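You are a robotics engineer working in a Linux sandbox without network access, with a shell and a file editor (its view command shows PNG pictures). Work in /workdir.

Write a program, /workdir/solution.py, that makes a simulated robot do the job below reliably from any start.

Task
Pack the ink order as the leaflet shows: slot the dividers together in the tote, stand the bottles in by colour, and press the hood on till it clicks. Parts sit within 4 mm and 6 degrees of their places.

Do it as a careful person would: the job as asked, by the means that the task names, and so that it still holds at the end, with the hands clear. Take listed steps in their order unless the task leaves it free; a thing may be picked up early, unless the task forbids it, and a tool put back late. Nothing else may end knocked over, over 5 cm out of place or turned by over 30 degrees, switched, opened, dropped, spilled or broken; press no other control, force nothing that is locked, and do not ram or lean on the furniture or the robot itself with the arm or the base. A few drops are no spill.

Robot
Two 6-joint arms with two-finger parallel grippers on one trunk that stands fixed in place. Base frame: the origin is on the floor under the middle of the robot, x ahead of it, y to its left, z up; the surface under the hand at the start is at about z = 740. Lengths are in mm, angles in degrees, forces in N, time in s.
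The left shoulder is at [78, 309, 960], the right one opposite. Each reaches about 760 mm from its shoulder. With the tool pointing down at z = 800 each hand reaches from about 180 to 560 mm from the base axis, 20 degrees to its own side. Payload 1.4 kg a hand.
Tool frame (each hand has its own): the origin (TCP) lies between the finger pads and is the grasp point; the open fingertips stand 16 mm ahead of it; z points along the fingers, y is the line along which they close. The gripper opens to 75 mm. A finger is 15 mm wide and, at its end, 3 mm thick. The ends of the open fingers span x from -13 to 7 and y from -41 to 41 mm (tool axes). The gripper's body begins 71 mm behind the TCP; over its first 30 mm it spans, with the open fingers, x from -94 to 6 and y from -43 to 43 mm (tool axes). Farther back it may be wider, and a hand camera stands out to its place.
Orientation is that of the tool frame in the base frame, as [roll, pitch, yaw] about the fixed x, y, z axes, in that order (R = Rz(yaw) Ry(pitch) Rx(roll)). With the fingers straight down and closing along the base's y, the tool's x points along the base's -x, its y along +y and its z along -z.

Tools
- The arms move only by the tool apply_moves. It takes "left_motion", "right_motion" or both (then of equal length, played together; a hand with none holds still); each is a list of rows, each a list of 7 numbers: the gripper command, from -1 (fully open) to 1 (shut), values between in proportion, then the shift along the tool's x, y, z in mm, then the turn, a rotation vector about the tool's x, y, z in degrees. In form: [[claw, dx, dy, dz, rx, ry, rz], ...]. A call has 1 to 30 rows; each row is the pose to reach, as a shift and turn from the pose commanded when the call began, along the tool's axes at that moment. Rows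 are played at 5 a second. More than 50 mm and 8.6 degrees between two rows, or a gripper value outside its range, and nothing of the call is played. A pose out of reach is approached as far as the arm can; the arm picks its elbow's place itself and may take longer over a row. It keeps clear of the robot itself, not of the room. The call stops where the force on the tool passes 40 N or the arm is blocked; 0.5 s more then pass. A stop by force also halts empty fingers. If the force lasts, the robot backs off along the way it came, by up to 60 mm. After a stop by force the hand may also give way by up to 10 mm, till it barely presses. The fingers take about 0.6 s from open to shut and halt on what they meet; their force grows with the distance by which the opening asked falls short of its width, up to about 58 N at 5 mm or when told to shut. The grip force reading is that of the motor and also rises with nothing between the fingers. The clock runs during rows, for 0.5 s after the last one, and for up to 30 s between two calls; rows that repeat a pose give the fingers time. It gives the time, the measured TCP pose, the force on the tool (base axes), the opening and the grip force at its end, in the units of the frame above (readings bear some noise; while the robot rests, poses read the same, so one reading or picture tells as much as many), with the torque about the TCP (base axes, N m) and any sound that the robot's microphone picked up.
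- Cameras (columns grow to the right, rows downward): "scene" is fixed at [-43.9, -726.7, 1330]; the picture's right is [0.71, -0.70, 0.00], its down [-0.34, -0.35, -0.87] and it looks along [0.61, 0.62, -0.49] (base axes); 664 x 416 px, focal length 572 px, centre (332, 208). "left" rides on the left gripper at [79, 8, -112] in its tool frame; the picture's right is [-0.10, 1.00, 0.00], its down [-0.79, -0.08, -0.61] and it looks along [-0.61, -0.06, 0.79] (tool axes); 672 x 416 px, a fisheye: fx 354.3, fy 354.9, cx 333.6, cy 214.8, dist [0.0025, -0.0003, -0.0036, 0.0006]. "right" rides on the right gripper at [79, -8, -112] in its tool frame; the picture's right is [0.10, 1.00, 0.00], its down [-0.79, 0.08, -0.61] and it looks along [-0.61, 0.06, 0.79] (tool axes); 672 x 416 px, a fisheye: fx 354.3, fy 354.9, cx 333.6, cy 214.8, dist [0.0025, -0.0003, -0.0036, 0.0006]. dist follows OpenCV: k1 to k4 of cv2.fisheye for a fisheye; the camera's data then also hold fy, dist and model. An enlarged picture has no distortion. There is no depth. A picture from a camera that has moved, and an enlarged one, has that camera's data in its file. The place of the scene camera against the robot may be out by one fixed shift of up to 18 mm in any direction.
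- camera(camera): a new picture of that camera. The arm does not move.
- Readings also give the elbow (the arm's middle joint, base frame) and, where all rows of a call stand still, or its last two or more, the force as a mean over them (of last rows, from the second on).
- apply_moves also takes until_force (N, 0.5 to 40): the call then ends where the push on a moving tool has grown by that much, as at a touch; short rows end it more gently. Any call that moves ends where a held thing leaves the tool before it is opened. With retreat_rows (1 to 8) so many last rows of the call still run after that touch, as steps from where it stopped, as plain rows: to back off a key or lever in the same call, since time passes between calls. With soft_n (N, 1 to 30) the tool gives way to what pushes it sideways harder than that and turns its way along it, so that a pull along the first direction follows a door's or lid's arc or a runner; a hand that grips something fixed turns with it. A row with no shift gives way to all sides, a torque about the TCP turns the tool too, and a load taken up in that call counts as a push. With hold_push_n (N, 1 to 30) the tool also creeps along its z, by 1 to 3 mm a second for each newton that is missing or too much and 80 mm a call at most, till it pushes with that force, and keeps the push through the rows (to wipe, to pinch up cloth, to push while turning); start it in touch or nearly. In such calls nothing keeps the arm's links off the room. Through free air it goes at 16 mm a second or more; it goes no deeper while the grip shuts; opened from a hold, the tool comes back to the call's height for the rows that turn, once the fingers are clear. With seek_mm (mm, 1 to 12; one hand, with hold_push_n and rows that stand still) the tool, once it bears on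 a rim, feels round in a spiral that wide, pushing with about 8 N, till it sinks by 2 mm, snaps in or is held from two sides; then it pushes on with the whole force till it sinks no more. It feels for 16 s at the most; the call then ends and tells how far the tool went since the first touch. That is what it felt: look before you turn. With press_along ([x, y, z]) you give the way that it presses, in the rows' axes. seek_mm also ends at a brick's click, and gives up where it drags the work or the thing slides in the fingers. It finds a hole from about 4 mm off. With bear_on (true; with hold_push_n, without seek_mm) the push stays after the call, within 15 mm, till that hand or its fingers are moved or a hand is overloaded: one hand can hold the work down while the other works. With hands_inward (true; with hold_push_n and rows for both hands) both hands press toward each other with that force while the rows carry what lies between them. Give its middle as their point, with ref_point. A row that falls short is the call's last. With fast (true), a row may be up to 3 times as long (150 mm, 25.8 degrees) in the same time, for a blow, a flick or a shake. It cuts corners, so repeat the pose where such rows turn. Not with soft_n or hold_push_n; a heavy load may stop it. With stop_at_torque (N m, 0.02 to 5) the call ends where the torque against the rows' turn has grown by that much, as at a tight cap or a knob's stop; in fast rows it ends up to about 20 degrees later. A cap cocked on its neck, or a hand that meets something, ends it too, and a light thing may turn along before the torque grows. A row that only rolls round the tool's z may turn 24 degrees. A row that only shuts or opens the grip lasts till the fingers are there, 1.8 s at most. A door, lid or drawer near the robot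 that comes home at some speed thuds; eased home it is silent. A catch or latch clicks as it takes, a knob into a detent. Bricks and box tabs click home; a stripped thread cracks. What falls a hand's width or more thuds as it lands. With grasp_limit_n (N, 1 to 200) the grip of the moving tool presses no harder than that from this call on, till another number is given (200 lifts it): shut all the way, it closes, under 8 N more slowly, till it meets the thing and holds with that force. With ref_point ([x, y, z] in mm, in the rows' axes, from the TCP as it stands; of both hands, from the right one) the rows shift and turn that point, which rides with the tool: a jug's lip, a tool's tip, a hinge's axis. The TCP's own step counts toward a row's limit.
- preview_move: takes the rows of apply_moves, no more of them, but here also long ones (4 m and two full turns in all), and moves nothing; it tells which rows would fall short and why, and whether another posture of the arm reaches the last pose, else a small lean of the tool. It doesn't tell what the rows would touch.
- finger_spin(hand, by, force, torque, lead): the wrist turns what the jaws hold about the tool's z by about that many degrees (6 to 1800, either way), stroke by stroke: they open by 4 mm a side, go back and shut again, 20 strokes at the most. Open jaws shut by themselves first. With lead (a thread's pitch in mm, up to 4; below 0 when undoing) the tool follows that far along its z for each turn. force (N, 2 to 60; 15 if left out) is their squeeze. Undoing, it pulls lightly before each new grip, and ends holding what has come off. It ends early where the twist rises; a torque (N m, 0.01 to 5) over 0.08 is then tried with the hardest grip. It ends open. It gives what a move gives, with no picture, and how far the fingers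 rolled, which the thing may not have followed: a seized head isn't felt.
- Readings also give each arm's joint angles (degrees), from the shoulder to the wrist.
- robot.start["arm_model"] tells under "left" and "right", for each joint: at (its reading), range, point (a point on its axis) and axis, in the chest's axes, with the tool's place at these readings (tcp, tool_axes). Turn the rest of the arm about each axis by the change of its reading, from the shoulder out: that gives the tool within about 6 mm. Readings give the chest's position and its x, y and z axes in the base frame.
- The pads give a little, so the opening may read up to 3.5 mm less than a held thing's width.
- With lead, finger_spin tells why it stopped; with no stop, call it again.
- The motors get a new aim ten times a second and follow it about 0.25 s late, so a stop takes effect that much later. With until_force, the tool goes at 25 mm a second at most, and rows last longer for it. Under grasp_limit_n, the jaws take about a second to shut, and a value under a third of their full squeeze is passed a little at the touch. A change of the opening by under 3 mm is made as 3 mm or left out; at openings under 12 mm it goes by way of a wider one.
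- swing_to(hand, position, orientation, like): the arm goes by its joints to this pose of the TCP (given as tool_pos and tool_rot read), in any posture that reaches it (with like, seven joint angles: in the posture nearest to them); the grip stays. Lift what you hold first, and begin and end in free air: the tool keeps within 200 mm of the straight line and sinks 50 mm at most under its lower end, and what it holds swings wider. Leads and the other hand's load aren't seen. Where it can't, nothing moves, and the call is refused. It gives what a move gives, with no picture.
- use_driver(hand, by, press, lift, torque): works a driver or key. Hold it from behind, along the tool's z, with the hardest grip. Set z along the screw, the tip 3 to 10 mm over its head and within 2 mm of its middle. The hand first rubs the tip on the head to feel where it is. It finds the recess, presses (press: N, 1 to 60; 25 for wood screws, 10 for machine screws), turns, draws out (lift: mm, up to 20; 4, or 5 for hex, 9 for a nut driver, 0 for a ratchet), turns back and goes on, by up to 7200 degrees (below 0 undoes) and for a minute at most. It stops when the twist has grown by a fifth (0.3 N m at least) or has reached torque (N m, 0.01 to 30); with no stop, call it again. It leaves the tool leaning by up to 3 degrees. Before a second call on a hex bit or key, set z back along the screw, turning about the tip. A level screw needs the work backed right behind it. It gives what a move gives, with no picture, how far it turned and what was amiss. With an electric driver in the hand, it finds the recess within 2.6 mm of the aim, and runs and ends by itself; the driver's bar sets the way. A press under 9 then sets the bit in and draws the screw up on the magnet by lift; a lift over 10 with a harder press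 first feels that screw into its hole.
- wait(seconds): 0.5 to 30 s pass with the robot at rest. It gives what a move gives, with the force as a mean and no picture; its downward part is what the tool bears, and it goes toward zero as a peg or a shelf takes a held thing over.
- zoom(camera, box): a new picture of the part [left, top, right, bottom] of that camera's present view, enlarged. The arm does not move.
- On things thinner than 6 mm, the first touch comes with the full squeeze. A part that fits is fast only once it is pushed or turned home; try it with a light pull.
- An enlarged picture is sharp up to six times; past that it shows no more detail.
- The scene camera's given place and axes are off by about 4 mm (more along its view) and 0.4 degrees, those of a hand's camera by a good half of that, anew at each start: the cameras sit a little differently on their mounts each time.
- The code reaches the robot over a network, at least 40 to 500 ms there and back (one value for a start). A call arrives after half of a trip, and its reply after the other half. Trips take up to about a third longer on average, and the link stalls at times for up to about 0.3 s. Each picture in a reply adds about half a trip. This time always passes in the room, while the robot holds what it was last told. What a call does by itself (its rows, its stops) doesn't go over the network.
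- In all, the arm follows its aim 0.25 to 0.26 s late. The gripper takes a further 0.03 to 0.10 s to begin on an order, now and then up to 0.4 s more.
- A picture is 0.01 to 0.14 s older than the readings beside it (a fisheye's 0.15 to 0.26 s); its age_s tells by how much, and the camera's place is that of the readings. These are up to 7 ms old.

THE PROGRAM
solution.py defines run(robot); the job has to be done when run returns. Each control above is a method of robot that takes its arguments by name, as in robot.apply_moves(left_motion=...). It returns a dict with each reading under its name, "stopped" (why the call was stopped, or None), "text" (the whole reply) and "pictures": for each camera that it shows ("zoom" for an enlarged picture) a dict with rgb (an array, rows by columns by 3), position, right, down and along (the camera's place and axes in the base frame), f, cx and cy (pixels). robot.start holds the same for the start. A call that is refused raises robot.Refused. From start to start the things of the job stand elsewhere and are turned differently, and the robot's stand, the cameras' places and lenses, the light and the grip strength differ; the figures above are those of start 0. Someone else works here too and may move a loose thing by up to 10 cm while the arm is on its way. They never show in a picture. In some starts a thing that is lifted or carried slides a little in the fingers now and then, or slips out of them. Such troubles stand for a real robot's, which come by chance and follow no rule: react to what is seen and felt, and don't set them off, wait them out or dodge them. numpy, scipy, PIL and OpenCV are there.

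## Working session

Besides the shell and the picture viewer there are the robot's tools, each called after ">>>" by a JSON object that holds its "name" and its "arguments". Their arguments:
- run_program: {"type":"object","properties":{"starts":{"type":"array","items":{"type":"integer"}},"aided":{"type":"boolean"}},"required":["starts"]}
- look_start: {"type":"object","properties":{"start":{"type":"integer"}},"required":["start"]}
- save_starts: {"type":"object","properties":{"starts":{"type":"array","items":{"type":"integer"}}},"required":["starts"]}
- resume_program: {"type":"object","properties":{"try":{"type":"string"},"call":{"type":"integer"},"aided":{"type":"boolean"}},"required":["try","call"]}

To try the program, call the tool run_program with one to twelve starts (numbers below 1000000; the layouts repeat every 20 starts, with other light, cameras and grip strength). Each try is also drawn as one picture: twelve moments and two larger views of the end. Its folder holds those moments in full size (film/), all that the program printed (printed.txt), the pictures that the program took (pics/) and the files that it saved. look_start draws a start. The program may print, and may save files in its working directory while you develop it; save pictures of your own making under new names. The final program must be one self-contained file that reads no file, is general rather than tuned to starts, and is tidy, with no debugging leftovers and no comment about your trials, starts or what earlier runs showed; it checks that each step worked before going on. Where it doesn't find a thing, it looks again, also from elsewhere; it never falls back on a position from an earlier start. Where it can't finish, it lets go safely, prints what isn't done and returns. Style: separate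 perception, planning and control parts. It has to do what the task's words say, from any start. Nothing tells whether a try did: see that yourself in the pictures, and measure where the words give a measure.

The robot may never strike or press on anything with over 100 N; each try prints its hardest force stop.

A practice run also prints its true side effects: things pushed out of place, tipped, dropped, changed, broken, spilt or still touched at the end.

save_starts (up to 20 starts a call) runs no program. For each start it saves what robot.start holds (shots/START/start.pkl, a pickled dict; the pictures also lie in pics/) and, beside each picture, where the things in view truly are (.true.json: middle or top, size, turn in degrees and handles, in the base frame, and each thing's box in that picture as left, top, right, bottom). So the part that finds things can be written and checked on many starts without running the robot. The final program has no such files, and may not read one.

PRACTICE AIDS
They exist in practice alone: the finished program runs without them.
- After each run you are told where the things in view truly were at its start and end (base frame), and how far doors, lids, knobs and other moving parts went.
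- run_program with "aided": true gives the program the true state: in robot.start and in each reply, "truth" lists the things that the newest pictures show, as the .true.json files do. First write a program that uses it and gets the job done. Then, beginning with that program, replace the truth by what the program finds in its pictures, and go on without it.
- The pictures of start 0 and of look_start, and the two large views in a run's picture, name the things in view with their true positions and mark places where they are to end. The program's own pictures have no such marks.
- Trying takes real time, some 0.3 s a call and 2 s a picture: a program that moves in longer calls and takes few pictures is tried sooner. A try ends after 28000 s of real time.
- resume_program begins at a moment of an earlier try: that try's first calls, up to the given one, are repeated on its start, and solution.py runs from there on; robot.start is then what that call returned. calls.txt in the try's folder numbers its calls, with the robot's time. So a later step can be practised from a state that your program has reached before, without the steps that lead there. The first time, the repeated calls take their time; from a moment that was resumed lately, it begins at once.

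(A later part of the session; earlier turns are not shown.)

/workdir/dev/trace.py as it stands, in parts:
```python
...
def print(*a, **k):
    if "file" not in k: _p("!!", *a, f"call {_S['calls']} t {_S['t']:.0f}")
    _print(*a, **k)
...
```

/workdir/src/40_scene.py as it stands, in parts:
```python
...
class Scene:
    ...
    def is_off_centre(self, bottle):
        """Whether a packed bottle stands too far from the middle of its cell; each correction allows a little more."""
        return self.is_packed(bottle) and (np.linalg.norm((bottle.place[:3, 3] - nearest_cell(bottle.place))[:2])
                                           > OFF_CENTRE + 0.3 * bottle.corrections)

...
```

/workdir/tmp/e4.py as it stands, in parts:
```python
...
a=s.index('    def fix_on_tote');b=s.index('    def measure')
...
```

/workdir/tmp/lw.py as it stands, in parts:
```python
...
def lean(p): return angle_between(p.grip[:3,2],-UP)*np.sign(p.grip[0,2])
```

```bash
cd /workdir && grep -n "def plan_centring" -A32 src/50_planning.py && grep -n "def floor_gate" -A12 src/50_planning.py && grep -n "def plan_bottle" -A40 src/50_planning.py && cat tmp/land.py && cat dev/trace.py
```

```text
263:def plan_centring(scene, bottle):
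264-    """A grip on a bottle that stays in its cell."""
265-    end = standing_end(bottle, bottle.frame[:3, 3])
266-    return cheapest(*plan_transfers(scene, BOTTLE_HANDS, [end], [end], CAP_GRIPS, BOTTLE_OPENING))
267-
268-
269-def plan_raising(scene, bottle):
270-    """A lying bottle is gripped across its cap and stood up, or first laid down where that can be done."""
271-    heading = np.degrees(np.arctan2(bottle.frame[1, 2], bottle.frame[0, 2]))
272-    goals = [replace(standing_end(None, spot, range(-180, 180, 15)), thing=bottle)
273-             for spot in free_spots(scene, BOTTLE_RADIUS + 28, bottle)]
274-    spots = sorted(free_spots(scene, BOTTLE_HEIGHT / 2 + 25, bottle),
275-                   key=lambda spot: np.linalg.norm(spot - bottle.middle))
276-    stops = [lying_end(bottle, spot + BOTTLE_RADIUS * UP, way, 3 * rank)
277-             for rank, spot in enumerate(spots[:14]) for way in range(-90, 91, 45)]
278-    return plan_route(scene, [lying_end(bottle, bottle.middle, heading)], stops, goals,
279-                      (SIDE_GRIPS, NARROW_OPENING), (BODY_GRIPS, WIDE_OPENING))
280-
281-
282-def plan_clearing(scene, bottle):
283-    """Take the nearest standing bottle that can be moved away from one that cannot be got at."""
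284-    def distance(position):
285-        return np.linalg.norm(position[:2] - apply(bottle.frame, CAP_CENTRE)[:2])
286-
287-    near = sorted((other for other in scene.bottles() if other.holder is None and other is not bottle
288-                   and not is_lying(other.frame) and distance(other.middle) < 170), key=lambda b: distance(b.middle))
289-    goals = [standing_end(None, spot) for spot in free_spots(scene, BOTTLE_RADIUS + 28) if distance(spot) > 190]
290-    sources = [standing_end(other, other.frame[:3, 3]) for other in near]
291-    table = plan_transfers(scene, BOTTLE_HANDS, sources, goals, CAP_GRIPS, BOTTLE_OPENING)
292-    return next((plan for plan in map(cheapest, table) if plan.hand), Transfer())
293-
294-
295-def plan_hood(scene):
361:def floor_gate(seat):
362-    return Gate([0, 0, 0], seat, [1.0, 1.0, 4, 1.2, 1.2, 30], aim=-1.0, passed=3.0, slack=9.0)
363-
364-
365-def hood_gates(seat, corner):
366-    """The hood goes on with one corner lowered and a little outside, is drawn against the tote, and is levelled."""
367-    outward = np.array([*corner, 0])
368-    key = outward * [TOTE_OUTSIDE[1], TOTE_OUTSIDE[0], 0]
369-
370-    def tipped(outside, level, share):
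371-        shift = outside * outward + (level + TOTE_RIM - TOTE_FLANGE) * UP
372-        return seat @ pose(key + shift, turn(share * np.cross(UP, outward * [4.7, 6.7, 0]))) @ pose(-key)
373-
249:def plan_bottle(scene, bottles, cells):
250-    """The next move of a standing bottle, toward the cell that is hardest to reach."""
251-    if not (bottles and cells):
252-        return Transfer()
253-    sources = [standing_end(bottle, bottle.frame[:3, 3]) for bottle in bottles]
254-    goals = [standing_end(None, apply(scene.tote.frame, cell)) for cell in cells]
255-    for goal in goals:
256-        goal.thing = next((bottle for bottle in bottles if bottle.holder is scene.tote), None)
257-    table = plan_transfers(scene, BOTTLE_HANDS, sources, goals, CAP_GRIPS, BOTTLE_OPENING)
258-    hardest = np.argmax([cheapest(column).cost for column in zip(*table)])
259-    stops = [standing_end(None, spot) for spot in free_spots(scene, BOTTLE_RADIUS + 28)]
260-    return plan_route(scene, sources, stops, [goals[hardest]], (CAP_GRIPS, BOTTLE_OPENING))
261-
262-
263-def plan_centring(scene, bottle):
264-    """A grip on a bottle that stays in its cell."""
265-    end = standing_end(bottle, bottle.frame[:3, 3])
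266-    return cheapest(*plan_transfers(scene, BOTTLE_HANDS, [end], [end], CAP_GRIPS, BOTTLE_OPENING))
267-
268-
269-def plan_raising(scene, bottle):
270-    """A lying bottle is gripped across its cap and stood up, or first laid down where that can be done."""
271-    heading = np.degrees(np.arctan2(bottle.frame[1, 2], bottle.frame[0, 2]))
272-    goals = [replace(standing_end(None, spot, range(-180, 180, 15)), thing=bottle)
273-             for spot in free_spots(scene, BOTTLE_RADIUS + 28, bottle)]
274-    spots = sorted(free_spots(scene, BOTTLE_HEIGHT / 2 + 25, bottle),
275-                   key=lambda spot: np.linalg.norm(spot - bottle.middle))
276-    stops = [lying_end(bottle, spot + BOTTLE_RADIUS * UP, way, 3 * rank)
277-             for rank, spot in enumerate(spots[:14]) for way in range(-90, 91, 45)]
278-    return plan_route(scene, [lying_end(bottle, bottle.middle, heading)], stops, goals,
279-                      (SIDE_GRIPS, NARROW_OPENING), (BODY_GRIPS, WIDE_OPENING))
280-
281-
282-def plan_clearing(scene, bottle):
283-    """Take the nearest standing bottle that can be moved away from one that cannot be got at."""
284-    def distance(position):
285-        return np.linalg.norm(position[:2] - apply(bottle.frame, CAP_CENTRE)[:2])
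286-
287-    near = sorted((other for other in scene.bottles() if other.holder is None and other is not bottle
288-                   and not is_lying(other.frame) and distance(other.middle) < 170), key=lambda b: distance(b.middle))
289-    goals = [standing_end(None, spot) for spot in free_spots(scene, BOTTLE_RADIUS + 28) if distance(spot) > 190]
import re,glob,numpy as np,pickle
np.set_printoptions(precision=2,suppress=True,linewidth=200)
def vec(s): return np.array([float(x) for x in s.split()])
R=[]
for d in sorted(glob.glob('runs/037_start*')):
    L=open(d+'/log.txt').read().splitlines()
    i=0
    for i,l in enumerate(L):
        if not l.startswith('== set_bottle'): continue
        gates=[];side=None;steps=[]
        for m in L[i+1:i+200]:
            if m.startswith('==') or m.startswith('!!'): break
            g=re.match(r'  gate\[0 0 0\] land\[([^\]]*)\]',m)
            if g: gates.append(vec(g.group(1)))
            g=re.match(r'    play (\w+) .* b(\d+) ',m)
            if g and side is None: side=g.group(1);bend=int(g.group(2))
            g=re.match(r'   step want\[([^\]]*)\] got\[([^\]]*)\]',m)
            if g: steps.append((vec(g.group(1)),vec(g.group(2))))
            g=re.match(r'  stands (\w+) (\d+) \[([^\]]*)\] \[([^\]]*)\]',m)
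            if g:
                cell=vec(g.group(3));e=vec(g.group(4))[:2]
                s=int(d.split('start')[1])%20
                tote=np.array([584,-60]) if s==19 else np.array([534,{13:-110,14:40}.get(s,-60 if s in(3,4,6,11,12) else -10)])
                out=tote+cell-[78,309 if side=='left' else -309];r=np.linalg.norm(out);out=out/r
                if len(gates)>=2: R.append(dict(d=d[5:],side=side,cor=int(g.group(2)),cell=cell,e=e,rad=e@out,tan=np.cross(out,e),pre=gates[-2],post=gates[-1],r=r,bend=bend,step=steps[-1],col=g.group(1)))
                break
pickle.dump(R,open('tmp/land.pkl','wb'))
print(len(R))
for name,sel in (('first',lambda r:r['cor']==0),('corr',lambda r:r['cor']>0),('left',lambda r:r['side']=='left'),('near',lambda r:r['cell'][0]<0),('mid',lambda r:r['cell'][0]==0),('far',lambda r:r['cell'][0]>0)):
    S=[r for r in R if sel(r)]
    A=np.array([[r['rad'],r['tan'],*r['pre'][:3],*r['post'][:3]] for r in S])
    print(name,len(S),'rad tan pre post mean',A.mean(0),'sd',A.std(0),'>2.7: %.2f'%np.mean(np.hypot(A[:,0],A[:,1])>2.7))
A=np.array([[r['rad'],r['tan'],*r['pre'][:3],*r['post'][:5]] for r in R])
print(np.corrcoef(A.T)[:2])
print('last step want/got',np.mean([r['step'][0] for r in R],0),np.mean([r['step'][1] for r in R],0),np.std([r['step'][1]-r['step'][0] for r in R],0))
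import collections
by=collections.defaultdict(list)
for r in R:
    if r['side']=='right': by[r['d']].append([r['rad'],r['tan'],r['rad']-r['post'][0]])
M=np.array([np.mean(v,0) for v in by.values()]);print('per start mean sd',M.mean(0),M.std(0),'within',np.mean([np.std(v,0) for v in by.values()],0))


# ---------------- development layer ----------------
import time as _time, traceback as _tb, pickle as _pk
np.set_printoptions(precision=1, suppress=True, linewidth=200)
_S = dict(view=None, n=0, pic=0, t=0, truth=None, calls=0)
_LOG = open("log.txt", "w")
def _p(*a):
    print(*a, file=_LOG, flush=True)
def _f(v, d=1):
    return "[" + " ".join(f"{x:.{d}f}" for x in np.ravel(v)) + "]"
def _pz(T):
    return _f(np.r_[T[:3, 3], turn_of(T)])
def _overlay(view, placed, tag):
    im = view.rgb[:, :, ::-1]
    if _S.get("oview") is not view:
        _S["oview"], _S["oim"] = view, np.clip(255 * (im / np.percentile(im, 98)) ** 0.8, 0, 255).astype(np.uint8).copy()
        cv2.putText(_S["oim"], str(_S["pic"]), (3, 18), 0, .6, (0, 255, 255), 1, cv2.LINE_AA)
    im = _S["oim"]
    e = EdgeSet(view, placed, 0, 1.5, 4.0); sup = e.support(e.moved(placed[0][1]))
    for p, q in zip(e.pixels, sup):
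        cv2.circle(im, tuple(int(round(x)) for x in p * 8), 9, (0, 255, 0) if q > .25 else (0, 0, 255), -1, cv2.LINE_AA, 3)
    cv2.imwrite(f"o{_S['pic']:03d}.jpg", im, [cv2.IMWRITE_JPEG_QUALITY, 88])
def _wrap(owner, name):
    def deco(fn):
        old = owner[name] if isinstance(owner, dict) else getattr(owner, name)
        new = lambda *a, **k: fn(old, *a, **k)
        if isinstance(owner, dict): owner[name] = new
        else: setattr(owner, name, new)
    return deco
_EV = []
_NAMES = {id(HOOD): "hood", id(HANDLE): "handle", **{id(b): "div" for b in DIVIDERS.values()}, **{id(b): "bottle" for b in BOTTLES.values()}}
@_wrap(globals(), "find_body")
def _(old, view, body, expected, spread, others=(), *a, **k):
    t = _time.process_time(); fit = old(view, body, expected, spread, others, *a, **k)
    _p(f"      fit {_NAMES.get(id(body), 'tote' if body.radius > 150 else 'rack')} s{fit.support:.2f} n{fit.points} d{_f(offset(expected, fit.frame))} {_time.process_time() - t:.1f}s")
    _overlay(view, [(body, fit.frame), *others], "")
    return fit
@_wrap(Hand, "look")
def _(old, self, *a, **k):
    view = old(self, *a, **k); _S["pic"] += 1; _S["calls"] += 1
    _EV.append(("look", self.side, _S["t"], self.joints))
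    _p(f"    look {self.side} pic{_S['pic']} f{view.focal[0]:.0f}")
    return view
@_wrap(Hand, "_take")
def _(old, self, reply):
    old(self, reply); _S["t"] = reply.get("t", 0); _S["calls"] += reply is not _S.get('last'); _S['last'] = reply
@_wrap(Hand, "_play")
def _(old, self, aims, **k):
    before = self.joints; stopped = old(self, aims, **k)
    _EV.append(("play", self.side, _S["t"], before, np.array(aims), self.joints, self.reply[self.side + "_joint angles"], self.force, stopped, self.load and self.load.name))
    snd = [l for l in self.reply["text"].split("\n") if any(w in l.lower() for w in ("sound", "heard", "reach", "click", "thud"))]
    _p(f"    play {self.side} c{_S['calls']} t{_S['t']:.0f} n{len(aims)} dq{_f(self.joints - before, 2)} lag{_f(aims[-1] - self.joints, 2)} b{self.joints[2] - self.linkage.zero[2]:.0f} z{self.frame[2, 3] - TABLE:.1f} F{_f(self.force, 0)} w{self.opening:.1f}", stopped or "", *snd)
    return stopped
@_wrap(Hand, "step")
def _(old, self, change, *a, **k):
    before = self.joints; r = old(self, change, *a, **k)
    _EV.append(("step", self.side, change, self.joints - before, a, k, self.joints[2] - self.linkage.zero[2], self.load and self.load.name))
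    _p(f"   step want{_f(change, 2)} got{_f(self.joints - before, 2)}")
    return r
@_wrap(Job, "enter")
def _(old, self, hand, locate, gate):
    def show():
        t = self.tote.frame @ gate.goal @ pose(gate.key); rider = hand.load.place @ pose(gate.key)
        e = offset(t, hand.tool_at(hand.lowered(hand.joints, rider, t[2, 3])) @ rider); e[2] = (hand.frame @ rider)[2, 3] - t[2, 3]
        _p(f"  gate{_f(gate.key, 0)} land{_f(e)}")
    def loc():
        r = locate(); show(); return r
    show(); r = old(self, hand, loc, gate); _p("  enter", r)
    return r
@_wrap(Job, "feel_through")
def _(old, self, hand, locate, gate):
    r = old(self, hand, locate, gate); _p("  feel", r, _f(offset(self.tote.frame @ gate.goal @ pose(gate.key), hand.load.frame @ pose(gate.key)))); return r
@_wrap(Job, "seated")
def _(old, self, frame, seat):
    r = old(self, frame, seat); _p("  seated", r, _f(offset(self.tote.frame @ seat, frame))); return r
@_wrap(Hand, "push")
def _(old, self, joints, force):
    r = old(self, joints, force); _p(f"  push {force} tip{_f(apply(inverse(self.calibration.tote()) @ self.frame, FINGERTIP))} F{_f(self.force)} dq{_f(self.joints - joints)}"); return r
@_wrap(Job, "watch")
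def _(old, self, watcher, thing, *a, **k):
    r = old(self, watcher, thing, *a, **k)
    if thing is self.scene.hood: _p("  hood", _f(offset(self.tote.frame @ HOOD_SEAT, thing.frame)), "in hand", _pz(thing.place))
    return r
@_wrap(Job, "steer")
def _(old, self, hand, locate, goal, *a, **k):
    r = old(self, hand, locate, goal, *a, **k)
    _p(f"  steer {r} left{_f(offset(hand.frame, goal()))}")
    return r
def _plan(r):
    return f"{r.thing.name} {r.hand.side} g{r.grip[0, 3]:.0f} lean{angle_between(r.grip[:3, 2], -UP):.0f} cost{r.cost:.0f} from{_f(r.source[:2, 3], 0)} to{_f(r.goal[:3, 3], 0)} tilt{angle_between(r.goal[:3, 2], UP):.0f}" if r.hand else "none"
@_wrap(globals(), "plan_divider")
def _(old, *a, **k):
    r = old(*a, **k); _p(" plan", _plan(r)); return r
@_wrap(globals(), "plan_bottle")
def _(old, *a, **k):
    r = old(*a, **k); _p(" plan", _plan(r)); return r
for _n in ("plan_raising", "plan_clearing", "plan_hood", "plan_centring"):
    @_wrap(globals(), _n)
    def _(old, *a, **k):
        r = old(*a, **k); _p(" plan", old.__name__, _plan(r)); return r
@_wrap(Scene, "find_packed")
def _(old, self, *a, **k):
    r = old(self, *a, **k); _p("  packed", *[b.name[:3] + _f(b.place[:3, 3] - min(CELLS[b.colour], key=lambda c: np.linalg.norm(c - b.place[:3, 3]))) for b in self.bottles() if b.holder is self.tote]); return r
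_print = print
def print(*a, **k):
    if "file" not in k: _p("!!", *a, f"call {_S['calls']} t {_S['t']:.0f}")
    _print(*a, **k)
@_wrap(Scene, "find_bottles")
def _(old, self, *a, **k):
    r = old(self, *a, **k); _p("  bottles", *[b.name[:3] + "~" * int(is_lying(b.frame)) + _f(b.middle[:2], 0) for b in self.bottles() if b.holder is None], len(self.bottles())); return r
def _step(name):
    @_wrap(Job, name)
    def _(old, self, *a, **k):
        a0 = a; a = [x.thing if isinstance(x, Transfer) else x for x in a]
        _p(f"== {name}", *[getattr(x, "name", x) for x in a if isinstance(x, (int, str, Thing))], f"call {_S['calls']} t {_S['t']:.0f}")
        r = old(self, *a0, **k)
        for x in a:
            if isinstance(x, Thing): _p(f"== {name} done: {x.name} in tote frame", _pz(inverse(self.tote.frame) @ x.frame), "base", _f(x.frame[:3, 3]))
        return r
for _n in ("survey", "take_divider", "set_divider", "take_bottle", "set_bottle", "set_down", "bear_down", "press_hood", "inspect_cells", "survey_bottles", "let_go", "right_up", "take_hood", "set_hood"):
    _step(_n)
_run = run
def run(robot):
    try:
        _run(robot)
    except Exception:
        _p(_tb.format_exc()); print(_tb.format_exc()[-600:])
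    _pk.dump(_EV, open("ev.pkl", "wb"))
    print("calls", _S["calls"], "t", _S["t"], "cpu", round(_time.process_time()))
_SNAP = {}
def _snap(sc):
    c = sc.calibration
    def kind(h): return None if h is None else "tote" if h is sc.tote else "rack" if h is sc.rack else h.side
    return dict(state=c.state.copy(), doubt=c.doubt.copy(), last=dict(c.last),
        hands={k: dict(read=h.read, joints=h.joints, mount=h.mount, opening=h.opening) for k, h in sc.hands.items()},
        things=[(t.name, t.colour, t.place, kind(t.holder), sc.dividers.index(t) if t in sc.dividers else None) for t in sc.things if t is not sc.tote])
@_wrap(Scene, "__init__")
def _(old, self, *a):
    old(self, *a); _S["scene"] = self
@_wrap(Hand, "look")
def _(old, self, *a, **k):
    v = old(self, *a, **k); _SNAP[_S["pic"]] = (self.side, _snap(_S["scene"])); return v
_run2 = run
def run(robot):
    _run2(robot)
    _pk.dump((_SNAP, {k: v for k, v in robot.start.items() if k != "pictures"}, {k: {a: (b[:1, :1] * 0 + np.zeros_like(b) if a == "rgb" else b) for a, b in v.items()} for k, v in robot.start["pictures"].items()}), open("snap.pkl", "wb"))
_TRUTH = {}
@_wrap(Hand, "_call")
def _(old, self, control, **k):
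    r = old(self, control, **k)
    if r.get("truth"): _TRUTH[_S["pic"] + ("zoom" in r["pictures"]), "zoom" in r["pictures"]] = r["truth"]
    return r
@_wrap(Job, "set_bottle")
def _(old, self, hand):
    b = hand.load; r = old(self, hand); _p("  stands", b.name[:3], b.corrections, _f(nearest_cell(b.place)[:2], 0), _f(b.place[:3, 3] - nearest_cell(b.place))); return r
_run3 = run
def run(robot):
    _run3(robot)
    if _TRUTH: _pk.dump(_TRUTH, open("truth.pkl", "wb"))
```

```bash
cd /workdir && cat > tmp/seq.py <<'E'
import re,glob,numpy as np,collections
np.set_printoptions(precision=1,suppress=True,linewidth=200)
seqs=[]
for d in sorted(glob.glob('runs/0[34]*_start*')):
    try: L=open(d+'/log.txt').read().splitlines()
    except: continue
    if int(d[5:8])<36: continue
    by=collections.defaultdict(list);plan=''
    for l in L:
        if l.startswith(' plan'): plan=l
        g=re.match(r'  stands (\w+) (\d+) \[([^\]]*)\] \[([^\]]*)\]',l)
        if g:
            m=re.search(r'(left|right) g(\S+) lean(\d+)',plan)
            by[g.group(3)].append((int(g.group(2)),np.array([float(x) for x in g.group(4).split()])[:2],m and m.group(1)[0]+m.group(3)))
    for k,v in by.items(): seqs.append((d[5:],k,v))
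print(len(seqs),collections.Counter(max(x[0] for x in v) for _,_,v in seqs))
for d,k,v in seqs:
    if max(x[0] for x in v)>=2: print(d,k,*[f"{x[0]}:{x[2]}{x[1]}" for x in v])
P=np.array([np.r_[a[1],b[1]] for _,_,v in seqs for a,b in zip(v,v[1:]) if b[0]==a[0]+1])
u=P[:,:2]/np.linalg.norm(P[:,:2],axis=1)[:,None]
print(len(P),'prev size',np.linalg.norm(P[:,:2],axis=1).mean(),'next along prev',(P[:,2:]*u).sum(1).mean(),(P[:,2:]*u).sum(1).std())
fin=np.array([np.linalg.norm(v[-1][1]) for _,_,v in seqs]);print('final',np.percentile(fin,[50,90,97,99,100]),(fin>2.7).mean())
E
OMP_NUM_THREADS=1 python tmp/seq.py; grep -n "stands\|plan_centring\|packed" runs/040_start81/log.txt | cut -c1-220 | tail -32
```

```text
392 Counter({0: 272, 1: 100, 2: 14, 4: 3, 3: 3})
036_start204 -50 -25 0:r58[-3.4 -1.5] 1:r35[-2.5 -1.9] 2:r35[-3.4 -4.2] 3:r33[-2.5 -2.2] 4:r38[-3.2 -1.8]
036_start204 50 -75 0:r35[-2.6 -1.4] 1:r43[-3.1 -0.9] 2:r40[-1.6  0.7]
036_start209 50 25 0:r45[-2.6 -4.1] 1:r45[-2.8 -2.2] 2:r45[-0.3 -2.7]
036_start213 -50 -25 0:r50[-1.1 -3. ] 1:r30[-2.1 -1.9] 2:r33[-2.8 -3.5] 3:r38[-3.2 -1.6] 4:r25[-1.7 -2.1]
036_start214 -50 -25 0:r50[-2.4 -0.4] 1:l25[-2.8  2.4] 2:l25[-2.9  2.3] 3:r35[-3.  -1.6] 4:r35[-3.3 -1.2]
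036_start216 0 -75 0:r25[-2.6 -2.1] 1:r40[-3.1 -0.5] 2:r38[-2.7 -0.9]
036_start216 50 25 0:r45[-2.3 -2.1] 1:r45[-3.5 -0.1] 2:r45[-3.4 -1.8] 3:r45[-0.6 -2.3]
036_start217 50 -25 0:r40[-2.2 -3.6] 1:r43[-1.6 -2.5] 2:r45[-1.5 -0.5]
036_start218 50 -25 0:r43[-0.7  1.6] 1:r43[-3.  -1.2] 2:r40[-1.8 -3.2] 3:r48[-2.3  0.4]
036_start219 0 25 0:r43[-0.6  2.9] 1:r48[-1.9 -2.5] 2:r40[-1.8 -0.8]
036_start219 50 -75 0:r43[-3.3  0.8] 1:r45[-3.4  0.7] 2:r45[-2.6  0.1]
036_start239 50 -25 0:r48[-1.8 -2.6] 1:r53[-2.6 -1.1] 2:r48[-1.8 -1.3]
037_start201 50 -25 0:r43[-3.2 -2. ] 1:r48[-1.7  2.7] 2:r43[1.  1.1]
037_start201 50 75 0:r53[0. 0.] 1:l38[-2.2  2.6] 2:l38[-0.4  0.7]
037_start214 50 -25 0:r50[-0.8 -0. ] 1:r50[-2.4 -2.1] 2:r48[-2.8 -1. ]
040_start131 -50 -75 0:r20[-2.1  2.5] 1:r23[-1.2 -1.9] 2:r13[-0.   0.6]
040_start150 50 25 0:r43[-2.3 -1.1] 1:r43[3.  2.5] 2:r45[-1.8 -1.8]
040_start81 50 -25 0:r43[-2.9 -1. ] 1:r50[-1.4  3.2] 2:r50[-2.5  1.4] 3:r48[-0.1  2.9]
040_start81 50 75 0:r58[ 0.1 -0.1] 1:l48[1.7 3. ] 2:l38[0.7 0.1]
040_start84 -50 75 0:r28[-2.7 -1.1] 1:r30[-1.7 -2.5] 2:r30[-2.2 -0.9]
149 prev size 2.3979500985660787 next along prev nan nan
final [1.3 2.3 2.7 3.  3.7] 0.03826530612244898
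638:  stands bla 0 [0 75] [-0.8 1.0 0.2]
794:  stands bla 0 [0 25] [-1.1 2.4 0.3]
795: plan plan_centring black bottle right g0 lean43 cost42 from[538 24] to[538 24 748] tilt0
866:  stands bla 1 [0 25] [0.7 0.6 0.1]
1030:  stands bla 0 [0 -25] [0.7 0.5 0.3]
1186:  stands bla 0 [0 -75] [1.4 1.5 0.6]
1195:  packed bla[-0.8 0.5 0.1] bla[-0.9 1.2 0.2] bla[-0.3 0.9 0.2] bla[0.5 1.6 0.1]
1328:  stands blu 0 [50 25] [1.0 2.0 0.3]
1512:  stands blu 0 [50 -25] [-2.9 -1.0 0.4]
1513: plan plan_centring blue bottle right g0 lean50 cost55 from[588 -27] to[588 -27 748] tilt0
1604:  stands blu 1 [50 -25] [-1.4 3.2 0.1]
1605: plan plan_centring blue bottle right g0 lean50 cost63 from[589 -23] to[589 -23 748] tilt0
1676:  stands blu 2 [50 -25] [-2.5 1.4 0.5]
1816:  stands blu 0 [-50 25] [0.8 -0.1 0.3]
1948:  stands blu 0 [-50 -25] [0.0 -0.9 0.3]
1961:  packed blu[0.7 -0.3 0.1] bla[-0.5 0.5 0.1] bla[-1.4 0.9 0.2] bla[-0.5 1.4 0.2] blu[-1.0 1.9 0.3] bla[0.1 1.4 0.1] blu[-2.0 1.5 -0.2] blu[-0.1 -1.0 0.4]
2087:  stands red 0 [50 75] [0.1 -0.1 0.1]
2131:  packed blu[0.8 -0.6 -0.1] bla[-0.6 0.3 0.1] bla[-2.0 -0.0 -0.2] bla[-0.9 0.7 0.0] blu[-1.6 0.9 -0.0] bla[-0.0 0.8 0.0] blu[-2.8 1.2 -0.4] blu[0.0 -1.2 0.3] red[-2.0 -1.7 -1.2]
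2299:  stands red 0 [-50 75] [0.3 0.6 0.4]
2300: plan plan_centring blue bottle right g0 lean48 cost62 from[588 -25] to[588 -25 747] tilt0
2351:  stands blu 3 [50 -25] [-0.1 2.9 0.5]
2352: plan plan_centring red bottle left g0 lean48 cost82 from[587 72] to[587 72 746] tilt0
2404:  stands red 1 [50 75] [1.7 3.0 0.7]
2405: plan plan_centring red bottle left g0 lean38 cost46 from[590 78] to[590 78 748] tilt0
2480:  stands red 2 [50 75] [0.7 0.1 0.3]
2657:  stands red 0 [-50 -75] [-1.4 2.2 0.3]
2658: plan plan_centring red bottle right g0 lean25 cost50 from[489 -74] to[489 -74 748] tilt0
2709:  stands red 1 [-50 -75] [0.6 2.4 0.4]
2877:  stands red 0 [50 -75] [2.3 0.4 0.1]
2894:  packed blu[0.6 -0.4 0.0] bla[-0.3 0.5 0.1] bla[-1.4 -0.2 -0.0] bla[-0.5 1.2 0.0] blu[-1.4 0.9 0.1] bla[-0.0 1.6 0.1] blu[0.8 2.9 0.4] blu[-0.1 -0.7 0.3] red[-0.6 -1.9 -1.1] red[0.1 0.7 1.3] red[0.9 0.2 0.5] red[-0
2993:!! The order is packed. call 729 t 1384/workdir/tmp/seq.py:20: RuntimeWarning: invalid value encountered in divide
  u=P[:,:2]/np.linalg.norm(P[:,:2],axis=1)[:,None]
```

```bash
cd /workdir && sed -i 's/> OFF_CENTRE + 0.3 \* bottle.corrections)/> OFF_CENTRE + 0.12 * bottle.corrections)/' src/40_scene.py && ./mk.sh && awk 'length>120' solution.py | wc -l && cat src/10_geometry.py src/20_models.py
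```

```text
2367 solution.py
0
import itertools
from dataclasses import dataclass, replace
from functools import partial

import cv2
import numpy as np
from scipy.ndimage import distance_transform_edt
from scipy.spatial import ConvexHull
from scipy.spatial.transform import Rotation

# =============================================================================
# Geometry.  Lengths are in mm, angles in degrees, poses are 4 x 4 matrices.
# =============================================================================

UP = np.array([0.0, 0.0, 1.0])


def turn(vector):
    """Rotation matrix of a rotation vector."""
    return cv2.Rodrigues(np.radians(np.asarray(vector, float)))[0]


def turn_of(matrix):
    """Rotation vector of a rotation matrix."""
    return Rotation.from_matrix(matrix[:3, :3]).as_rotvec(degrees=True)


def pose(position=(0, 0, 0), rotation=None):
    result = np.eye(4)
    result[:3, 3] = position
    if rotation is not None:
        result[:3, :3] = rotation
    return result


def upright(position, yaw=0.0):
    return pose(position, turn([0, 0, yaw]))


def lying(position, heading):
    """A frame with its x axis up and its z axis level, along a heading."""
    return pose(position, turn([0, 0, heading + 180]) @ turn([0, -90, 0]))


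def yaw_of(frame):
    return np.degrees(np.arctan2(frame[1, 0], frame[0, 0]))


def inverse(frame):
    return pose(-frame[:3, :3].T @ frame[:3, 3], frame[:3, :3].T)


def apply(frame, points):
    return np.asarray(points, float) @ frame[:3, :3].T + frame[:3, 3]


def nudge(frame, step):
    """The frame after a shift and a turn along its own axes."""
    return frame @ pose(step[:3], turn(step[3:]))


def offset(start, end):
    """The shift and turn, along the axes of start, that lead to end."""
    change = inverse(start) @ end
    return np.r_[change[:3, 3], turn_of(change)]


def shifted(frame, shift):
    return pose(shift) @ frame


def turned_about(frame, point, rotation_vector):
    return pose(point) @ pose(rotation=turn(rotation_vector)) @ pose(-np.asarray(point)) @ frame


def spread_about(point, doubts):
    """The covariance of a frame's shift and turn, from the doubts about those of one of its points."""
    slopes = np.eye(6)
    slopes[:3, 3:] = np.radians(np.cross(np.eye(3), point))
    return slopes @ np.diag(np.square(doubts)) @ slopes.T


def slopes_of(function, size, step=1e-3):
    """The Jacobian at zero of a function of a vector."""
    here = function(np.zeros(size))
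    return np.array([function(step * e) - here for e in np.eye(size)]).T / step


def nearest_rotation(columns):
    u, _, v = np.linalg.svd(np.array(columns, float).T)
    return u @ v


def unit(vectors):
    return vectors / (np.linalg.norm(vectors, axis=-1, keepdims=True) + 1e-12)


def angle_between(a, b):
    return np.degrees(np.arccos(np.clip(unit(a) @ unit(b), -1, 1)))


def wrap(angle, period=360.0):
    return (angle + period / 2) % period - period / 2


def tool_rotation(heading, lean):
    """Fingers down and closing level, leaning forward along the heading."""
    return turn([0, 0, heading]) @ turn([0, -lean, 0]) @ np.diag([-1.0, 1.0, -1.0])


def bounding_ball(points):
    middle = (points.min(0) + points.max(0)) / 2
    return middle, np.linalg.norm(points - middle, axis=1).max()


class Solid:
    """A convex piece of one material: its bounding planes and its edges."""

    def __init__(self, corners, material, edged=True):
        self.corners = np.array(corners, float)
        self.material = material
        hull = ConvexHull(self.corners)
        self.planes = np.unique(hull.equations.round(5), axis=0)
        self.edges = []
        for face, others in enumerate(hull.neighbors if edged else []):
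            for other in others[others > face]:
                if hull.equations[face, :3] @ hull.equations[other, :3] < 0.98:
                    ends = np.intersect1d(hull.simplices[face], hull.simplices[other])
                    self.edges.append(self.corners[ends])


def block(xs, ys, zs, material, edged=True):
    return Solid(list(itertools.product(xs, ys, zs)), material, edged)


class Body:
    """A rigid thing, made of convex solids."""

    def __init__(self, solids):
        self.solids = solids
        self.materials = np.array([solid.material for solid in solids])
        most = max(len(solid.planes) for solid in solids)
        self.planes = np.array([np.resize(s.planes, (most, 4)) for s in solids], np.float32)
        self.corners = np.vstack([solid.corners for solid in solids])
        self.middle, self.radius = bounding_ball(self.corners)

    def outline(self, eye, spacing):
        """Points along the edges, with the edges' directions."""
        points, directions = [np.zeros((0, 3))], [np.zeros((0, 3))]
        for start, end in (edge for solid in self.solids for edge in solid.edges):
            length = np.linalg.norm(end - start)
            if length > 2.5:
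                count = int(np.ceil(length / spacing))
                points.append(start + np.outer((np.arange(count) + 0.5) / count, end - start))
                directions.append(np.tile((end - start) / length, (count, 1)))
        return np.vstack(points), np.vstack(directions)

    def hit(self, eye, rays):
        """Distance, material and face normal where unit rays first meet the body."""
        distance = np.full(len(rays), np.inf)
        material = np.zeros(len(rays), int)
        normal = np.zeros((len(rays), 3))
        to_middle = self.middle - eye
        ahead = np.maximum(rays @ to_middle, 0)
        near = np.flatnonzero(to_middle @ to_middle - ahead ** 2 < self.radius ** 2)
        if len(near):
            height = self.planes[..., :3] @ eye.astype(np.float32) + self.planes[..., 3]
            slope = self.planes[..., :3] @ rays[near].T.astype(np.float32) + np.float32(1e-9)
            crossing = -height[..., None] / slope
            entries = np.where(slope < 0, crossing, np.float32(-np.inf))
            entry = entries.max(1)
            leave = np.where(slope > 0, crossing, np.float32(np.inf)).min(1)
            entry[(entry > leave) | (entry < 0)] = np.inf
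            first, index = entry.argmin(0), np.arange(len(near))
            distance[near] = entry[first, index]
            material[near] = self.materials[first]
            normal[near] = self.planes[first, entries[first, :, index].argmax(1), :3]
        return distance, material, normal

    def clearance(self, points):
        """A lower bound on each point's distance from the body; negative inside."""
        heights = self.planes[..., :3] @ points.T.astype(np.float32) + self.planes[..., 3:]
        return heights.max(1).min(0)


class RoundBody(Body):
    """A body turned about its z axis, from bands (r0, z0, r1, z1, material)."""

    def __init__(self, bands, sides=24):
        self.bands = bands
        angles = np.linspace(0, 2 * np.pi, sides, endpoint=False)
        ring = np.c_[np.cos(angles), np.sin(angles)]
        super().__init__([
            Solid([[*(r * p), z] for r, z in ((r0, z0), (r1, z1)) for p in ring], material, False)
            for r0, z0, r1, z1, material in bands])

    def outline(self, eye, spacing):
        points, directions = [], []
        for r, z in {end for band in self.bands for end in (band[:2], band[2:4])}:
            angles = np.linspace(0, 2 * np.pi, int(2 * np.pi * r / spacing), endpoint=False)
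            points.append(np.c_[r * np.cos(angles), r * np.sin(angles), np.full(len(angles), z)])
            directions.append(np.c_[-np.sin(angles), np.cos(angles), 0 * angles])
        for r0, z0, r1, z1, _ in self.bands:
            grazing = (r0 + (r1 - r0) / (z1 - z0) * (eye[2] - z0)) / (np.hypot(*eye[:2]) + 1e-9)
            count = int(np.ceil((z1 - z0) / spacing))
            for side in (-1, 1) if abs(grazing) < 1 else ():
                angle = np.arctan2(eye[1], eye[0]) + side * np.arccos(grazing)
                start, end = (np.array([r * np.cos(angle), r * np.sin(angle), z])
                              for r, z in ((r0, z0), (r1, z1)))
                points.append(start + np.outer((np.arange(count) + 0.5) / count, end - start))
                directions.append(np.tile(unit(end - start), (count, 1)))
        return np.vstack(points), np.vstack(directions)


class RoundedBlock(Body):
    """A block with rounded edges, which show only in its silhouette, and solids fixed to it."""

    def __init__(self, centre, half_sizes, rounding, material, solids=()):
        self.centre, self.rounding = np.array(centre), rounding
        inner = np.subtract(half_sizes, rounding)
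        self.core = Body([block(*np.transpose([centre - inner, centre + inner]), material)])
        ball = unit(np.array(list(itertools.product((-1, 0, 1), repeat=3)), float))
        corners = (self.core.corners[:, None] + rounding * ball).reshape(-1, 3)
        super().__init__([Solid(corners, material, False), *solids])

    def outline(self, eye, spacing):
        points, directions = self.core.outline(eye, spacing / 2)
        outward = (points - self.centre) * (np.abs(directions) < 0.5)
        normals = unit(np.cross(directions, points - eye))
        normals *= np.sign(np.sum(normals * outward, 1, keepdims=True))
        grazed = np.all(normals * outward >= -1e-6, 1)
        rounded = (points + self.rounding * normals)[grazed], directions[grazed]
        return [np.vstack(parts) for parts in zip(rounded, super().outline(eye, spacing))]


class Group:
    """Several (body, pose) pairs that are seen as one body."""

    def __init__(self, parts):
        self.parts = parts
        self.corners = np.vstack([apply(frame, body.corners) for body, frame in parts])
        self.middle, self.radius = bounding_ball(self.corners)

    def outline(self, eye, spacing):
        lines = [(frame, *body.outline(apply(inverse(frame), eye), spacing)) for body, frame in self.parts]
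        return (np.vstack([apply(frame, points) for frame, points, _ in lines]),
                np.vstack([directions @ frame[:3, :3].T for frame, _, directions in lines]))

    def hit(self, eye, rays):
        return trace([(body, shifted(frame, -eye)) for body, frame in self.parts], rays)[:3]


def trace(placed, rays):
    """What rays from the origin meet among (body, pose) pairs: distance, material, normal and index."""
    distance = np.full(len(rays), 1e5)
    material, owner = np.full(len(rays), OTHER), np.full(len(rays), -1)
    normal = np.zeros((len(rays), 3))
    for index, (body, frame) in enumerate(placed):
        found = body.hit(inverse(frame)[:3, 3], rays @ frame[:3, :3])
        nearer = found[0] < distance
        distance[nearer], material[nearer], owner[nearer] = found[0][nearer], found[1][nearer], index
        normal[nearer] = found[2][nearer] @ frame[:3, :3].T
    return distance, material, normal, owner


# =============================================================================
# The shapes of the things and of the hand.
# =============================================================================

OTHER, HAND, PLASTIC, WOOD, CARD, LABEL, BLACK, BLUE, RED, YELLOW, PLAIN, GLASS = range(12)

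TABLE = 740.0
TOTE_INSIDE, TOTE_OUTSIDE = (74.5, 99.5), (77.55, 102.55)   # half sizes; its y axis is the long one
TOTE_FLOOR, TOTE_RIM, TOTE_FLANGE = 7.6, 61.9, 49.2
PITCH = 50.0                    # from cell to cell
LONG, SHORT, DIVIDER_HEIGHT = 197.0, 147.0, 72.0
DIVIDER_TOP = TOTE_FLOOR + DIVIDER_HEIGHT
RACK_FLOOR, RACK_PITCH, RACK_BARS = 6.0, 38.0, 24.0
BOTTLE_RADIUS, BOTTLE_HEIGHT, CAP_RADIUS = 21.5, 102.0, 13.0
HOOD_SIZE = (105.5, 80.5, 67.5)     # half length, half width, height
HANDLE_SIZE, HANDLE_CENTRE = (34.8, 8.0, 12.8), (0, 0, 80.8)    # half sizes
CAP_CENTRE = (0, 0, BOTTLE_HEIGHT - 9)
BOTTLE_WEIGHT, HOOD_WEIGHT = 1.15, 2.0
FULL_OPENING = 75.0
# Sections of a finger in the tool frame: z, x from, x to, thickness.
FINGER = np.array([(16, -8.9, 4.9, 2.9), (0, -19.6, 5.6, 4.4), (-30, -55, 5.5, 14.2), (-58, -95, 6, 23)])
FINGERTIP = np.array([1.0, 0.0, 16.0])     # where the shut fingers bear when they press


def tote_body():
    """The tote, over the origin on the table."""
    (a, b), wall = TOTE_INSIDE, TOTE_OUTSIDE[0] - TOTE_INSIDE[0]
    solids = [block((-a - wall, a + wall), (-b - wall, b + wall), (4.5, TOTE_FLOOR), PLASTIC),
              block((-a - wall - 0.2, -a - wall), (-60.1, 60.1), (13.5, 37.5), LABEL)]
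    section = [(0, TOTE_FLOOR), (wall, TOTE_FLOOR), (wall, 58.85), (0.8, TOTE_RIM), (0, TOTE_RIM)]
    rib = [(2, TOTE_FLOOR), (5.25, TOTE_FLOOR), (5.25, 61.1), (4.95, 61.1), (2, 55.8)]
    flange = (TOTE_FLANGE - 4.6, TOTE_FLANGE)
    for s in (-1, 1):
        solids += [
            Solid([(s * (a + d), e * (b + d), z) for d, z in section for e in (-1, 1)], PLASTIC),
            Solid([(e * (a + d), s * (b + d), z) for d, z in section for e in (-1, 1)], PLASTIC),
            block((s * (a + wall), s * (a + 9)), (-b - wall, b + wall), flange, PLASTIC),
            block((-a - 9, a + 9), (s * (b + wall), s * (b + 9)), flange, PLASTIC)]
        for e in (-1, 1):
            solids += [Solid([(e * PITCH / 2 + k * d, s * y, z) for d, z in rib for y in (b, b - 6)],
                             PLASTIC) for k in (-1, 1)]
    return Body(solids)


def nest_body():
    """The wooden nest, in which the tote has about a millimetre of play."""
    solids = [block((-94.35, 94.35), (-119.3, 119.3), (0, 4.5), WOOD)]
    for e, s in itertools.product((-1, 1), repeat=2):
        solids += [block((e * 94.35, e * 78.85), (s * 103.8, s * 69.7), (4.5, 17.2), WOOD),
                   block((e * 94.35, e * 44.75), (s * 119.3, s * 103.8), (4.5, 17.2), WOOD)]
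    return Body(solids)


def divider_body(length):
    """A divider along x, standing on the origin: long with slots up, short with slots down."""
    slots = (-PITCH, 0, PITCH) if length == LONG else (-PITCH / 2, PITCH / 2)
    cuts, root, top = [-length / 2, *slots, length / 2], 35.3, DIVIDER_HEIGHT

    def flank(x, side):
        if x not in slots:
            return [(x, root), (x, top)]
        return [(x + 2 * side, root), (x + 2 * side, top - 6.2), (x + 5 * side, top)]

    faces = [[(x, z) for x in (cuts[0], cuts[-1]) for z in (0, root)]]
    faces += [flank(left, 1) + flank(right, -1) for left, right in zip(cuts, cuts[1:])]
    return Body([Solid([(x, y, z if length == LONG else top - z) for x, z in face for y in (-1.5, 1.5)],
                       CARD) for face in faces])


def rack_body():
    """The empty rack, standing on the origin; its grooves run along x."""
    solids = [block((-61, 61), (-95, 95), (0, RACK_FLOOR), WOOD)]
    solids += [block((-60, 60), (y + 2 * s, y + 12 * s), (RACK_FLOOR, RACK_BARS), WOOD)
               for y in RACK_PITCH * np.arange(-2, 3) for s in (-1, 1)]
    return Body(solids)


def bottle_body(colour):
    """A bottle as it looks: rounded corners and gloss take a little off its upper part."""
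    return RoundBody([(21.5, 0.3, 21.5, 24.6, PLAIN), (21.75, 24.6, 21.75, 49.6, LABEL),
                      (21.2, 49.6, 20.8, 68, colour), (20.8, 68, 9.2, 82, colour),
                      (12.6, 82, 11.7, 101.9, colour)])


def hood_body(walls):
    """The hood along x, standing on the origin, or its handle alone."""
    a, b, top = HOOD_SIZE
    return RoundedBlock(HANDLE_CENTRE, HANDLE_SIZE, 3.3, YELLOW,
                        [block((-a, a), (-b, b), (0, top), GLASS)] * walls)


def hand_body(opening, margin=0.0):
    """Fingers, body and wrist in the tool frame, grown by a margin."""
    half, m = opening / 2, margin
    wide = max(43, half + 24) + m
    sections = (FINGER + [[m, 0, 0, 0], [0] * 4, [0] * 4, [0] * 4]).tolist()
    solids = [block((-95 - m, 7 + m), (-wide, wide), (-92, -56 + m), HAND, False),
              block((-86, -14 + m), (-30 - m, 30 + m), (-200, -92), HAND, False)]
    for s in (-1, 1):
        solids += [Solid([(x, s * y, z) for z, x0, x1, thick in pair
                          for x in (x0 - m, x1 + m) for y in (half - m, half + thick + m)], HAND, False)
                   for pair in zip(sections, sections[1:])]
    return Body(solids)


def open_fingers_body():
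    """The fully open fingers as the hand's own camera sees them; only their silhouette shows in every light."""
    inner, solids = 37.9, []
    sections = [(16, -8.0, 5.0, 40.5), (-12.4, -28.5, 5.9, 44.8), (-36, -43.9, 5.6, 55.0)]     # z, x from, x to, y
    for s in (-1, 1):
        solids += [Solid([(x, s * y, z) for z, x0, x1, outer in pair for x in (x0, x1) for y in (inner, outer)],
                         PLAIN, False) for pair in zip(sections, sections[1:])]
        line = np.array([*((x1, s * outer, z) for z, _, x1, outer in sections[::-1]), (5.0, s * inner, 16),
                         *((x0, s * inner, z) for z, x0, _, _ in sections)])
        solids[-1].edges = list(zip(line, line[1:]))
    return Body(solids)


def hand_probes(opening):
    """Points on the fingers, and on the rest of the hand, for telling what it would touch."""
    half, wide = opening / 2, max(43, opening / 2 + 24)
    fingers = [(x, s * y, z) for z in (16, 8, 0, -8, -18, -30, -44) for s in (-1, 1)
               for x0, x1, thick in [[np.interp(-z, -FINGER[:, 0], FINGER[:, k]) for k in (1, 2, 3)]]
               for x in np.linspace(x0, x1, 3) for y in (half, half + thick)]
    rest = [(x, y, z) for x in (-95, -60, -25, 7) for y in np.linspace(-wide, wide, 5) for z in (-58, -92)]
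    rest += list(itertools.product((73, 88, 102), (-20, 0, 20), (-137, -123, -109)))
    rest += [(x, 0, -123) for x in (15, 35, 55)]
    rest += [(-44 + 38 * np.cos(a), 38 * np.sin(a), z) for a in np.arange(6) * np.pi / 3
             for z in (-130, -180, -240)]
    return np.array(fingers), np.array(rest, float)


TOTE, NEST, RACK, OPEN_FINGERS = tote_body(), nest_body(), rack_body(), open_fingers_body()
DIVIDERS = {length: divider_body(length) for length in (LONG, SHORT)}
BOTTLES = {colour: bottle_body(colour) for colour in (BLACK, BLUE, RED)}
COLOUR_NAMES = {BLACK: "black", BLUE: "blue", RED: "red"}
BOTTLE_TOP = np.array([(r * np.cos(a), r * np.sin(a), z) for a in np.arange(8) * np.pi / 4
                       for r, z in ((10, BOTTLE_HEIGHT), (18, 71))])
BOTTLE_FLANKS = np.array([(0, s * y, z) for s in (-1, 0, 1)
                          for y, z in ((18, 4), (18, 25), (18, 45), (18, 66), (10, 84), (10, 99))])
CELLS = {BLACK: [(0, y * PITCH, TOTE_FLOOR) for y in (-1.5, -0.5, 0.5, 1.5)],
         BLUE: [(x * PITCH, y * PITCH, TOTE_FLOOR) for x in (-1, 1) for y in (-0.5, 0.5)],
         RED: [(x * PITCH, y * PITCH, TOTE_FLOOR) for x in (-1, 1) for y in (-1.5, 1.5)]}
ALL_CELLS = list(itertools.chain(*CELLS.values()))
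DIVIDER_SEATS = ([(upright([x, 0, TOTE_FLOOR], -90), LONG) for x in (PITCH / 2, -PITCH / 2)]
                 + [(upright([0, y, TOTE_FLOOR]), SHORT) for y in (-PITCH, 0, PITCH)])
RACK_LENGTHS = (SHORT, SHORT, SHORT, LONG, LONG)
RACK_PLACES = [pose([0, RACK_PITCH * (i - 2), RACK_FLOOR]) for i in range(5)]
HOOD, HANDLE = hood_body(walls=True), hood_body(walls=False)
HOOD_SEAT = upright([0, 0, TOTE_FLANGE], -90)
BOTTLE_HULL = RoundBody([(23, 0, 23, 74, OTHER), (14.5, 74, 14.5, BOTTLE_HEIGHT, OTHER)], sides=8)
TOTE_HULL = Body(
    [block((-95, 95), (-120, 120), (0, 18), OTHER)]
    + [block((74.5 * s, 83.5 * s), (-108.5, 108.5), (0, TOTE_RIM), OTHER) for s in (-1, 1)]
    + [block((-83.5, 83.5), (93.5 * s, 108.5 * s), (0, TOTE_RIM), OTHER) for s in (-1, 1)])
RACK_HULL = Body([block((-61, 61), (-95, 95), (0, RACK_BARS), OTHER)])
TRUNK_HULL = Body([block((-200, 160), (-405, 405), (0, 852), OTHER), block((-200, 90), (-405, 405), (0, 960), OTHER)])
# The room that the leaflet may take up, in the tote's frame.
LEAFLET_HULL = Body([Solid([(x, y, z) for x, z in ((125, 0), (215, 270), (400, 0), (400, 270))
                            for y in (-240, 240)], OTHER)])
```

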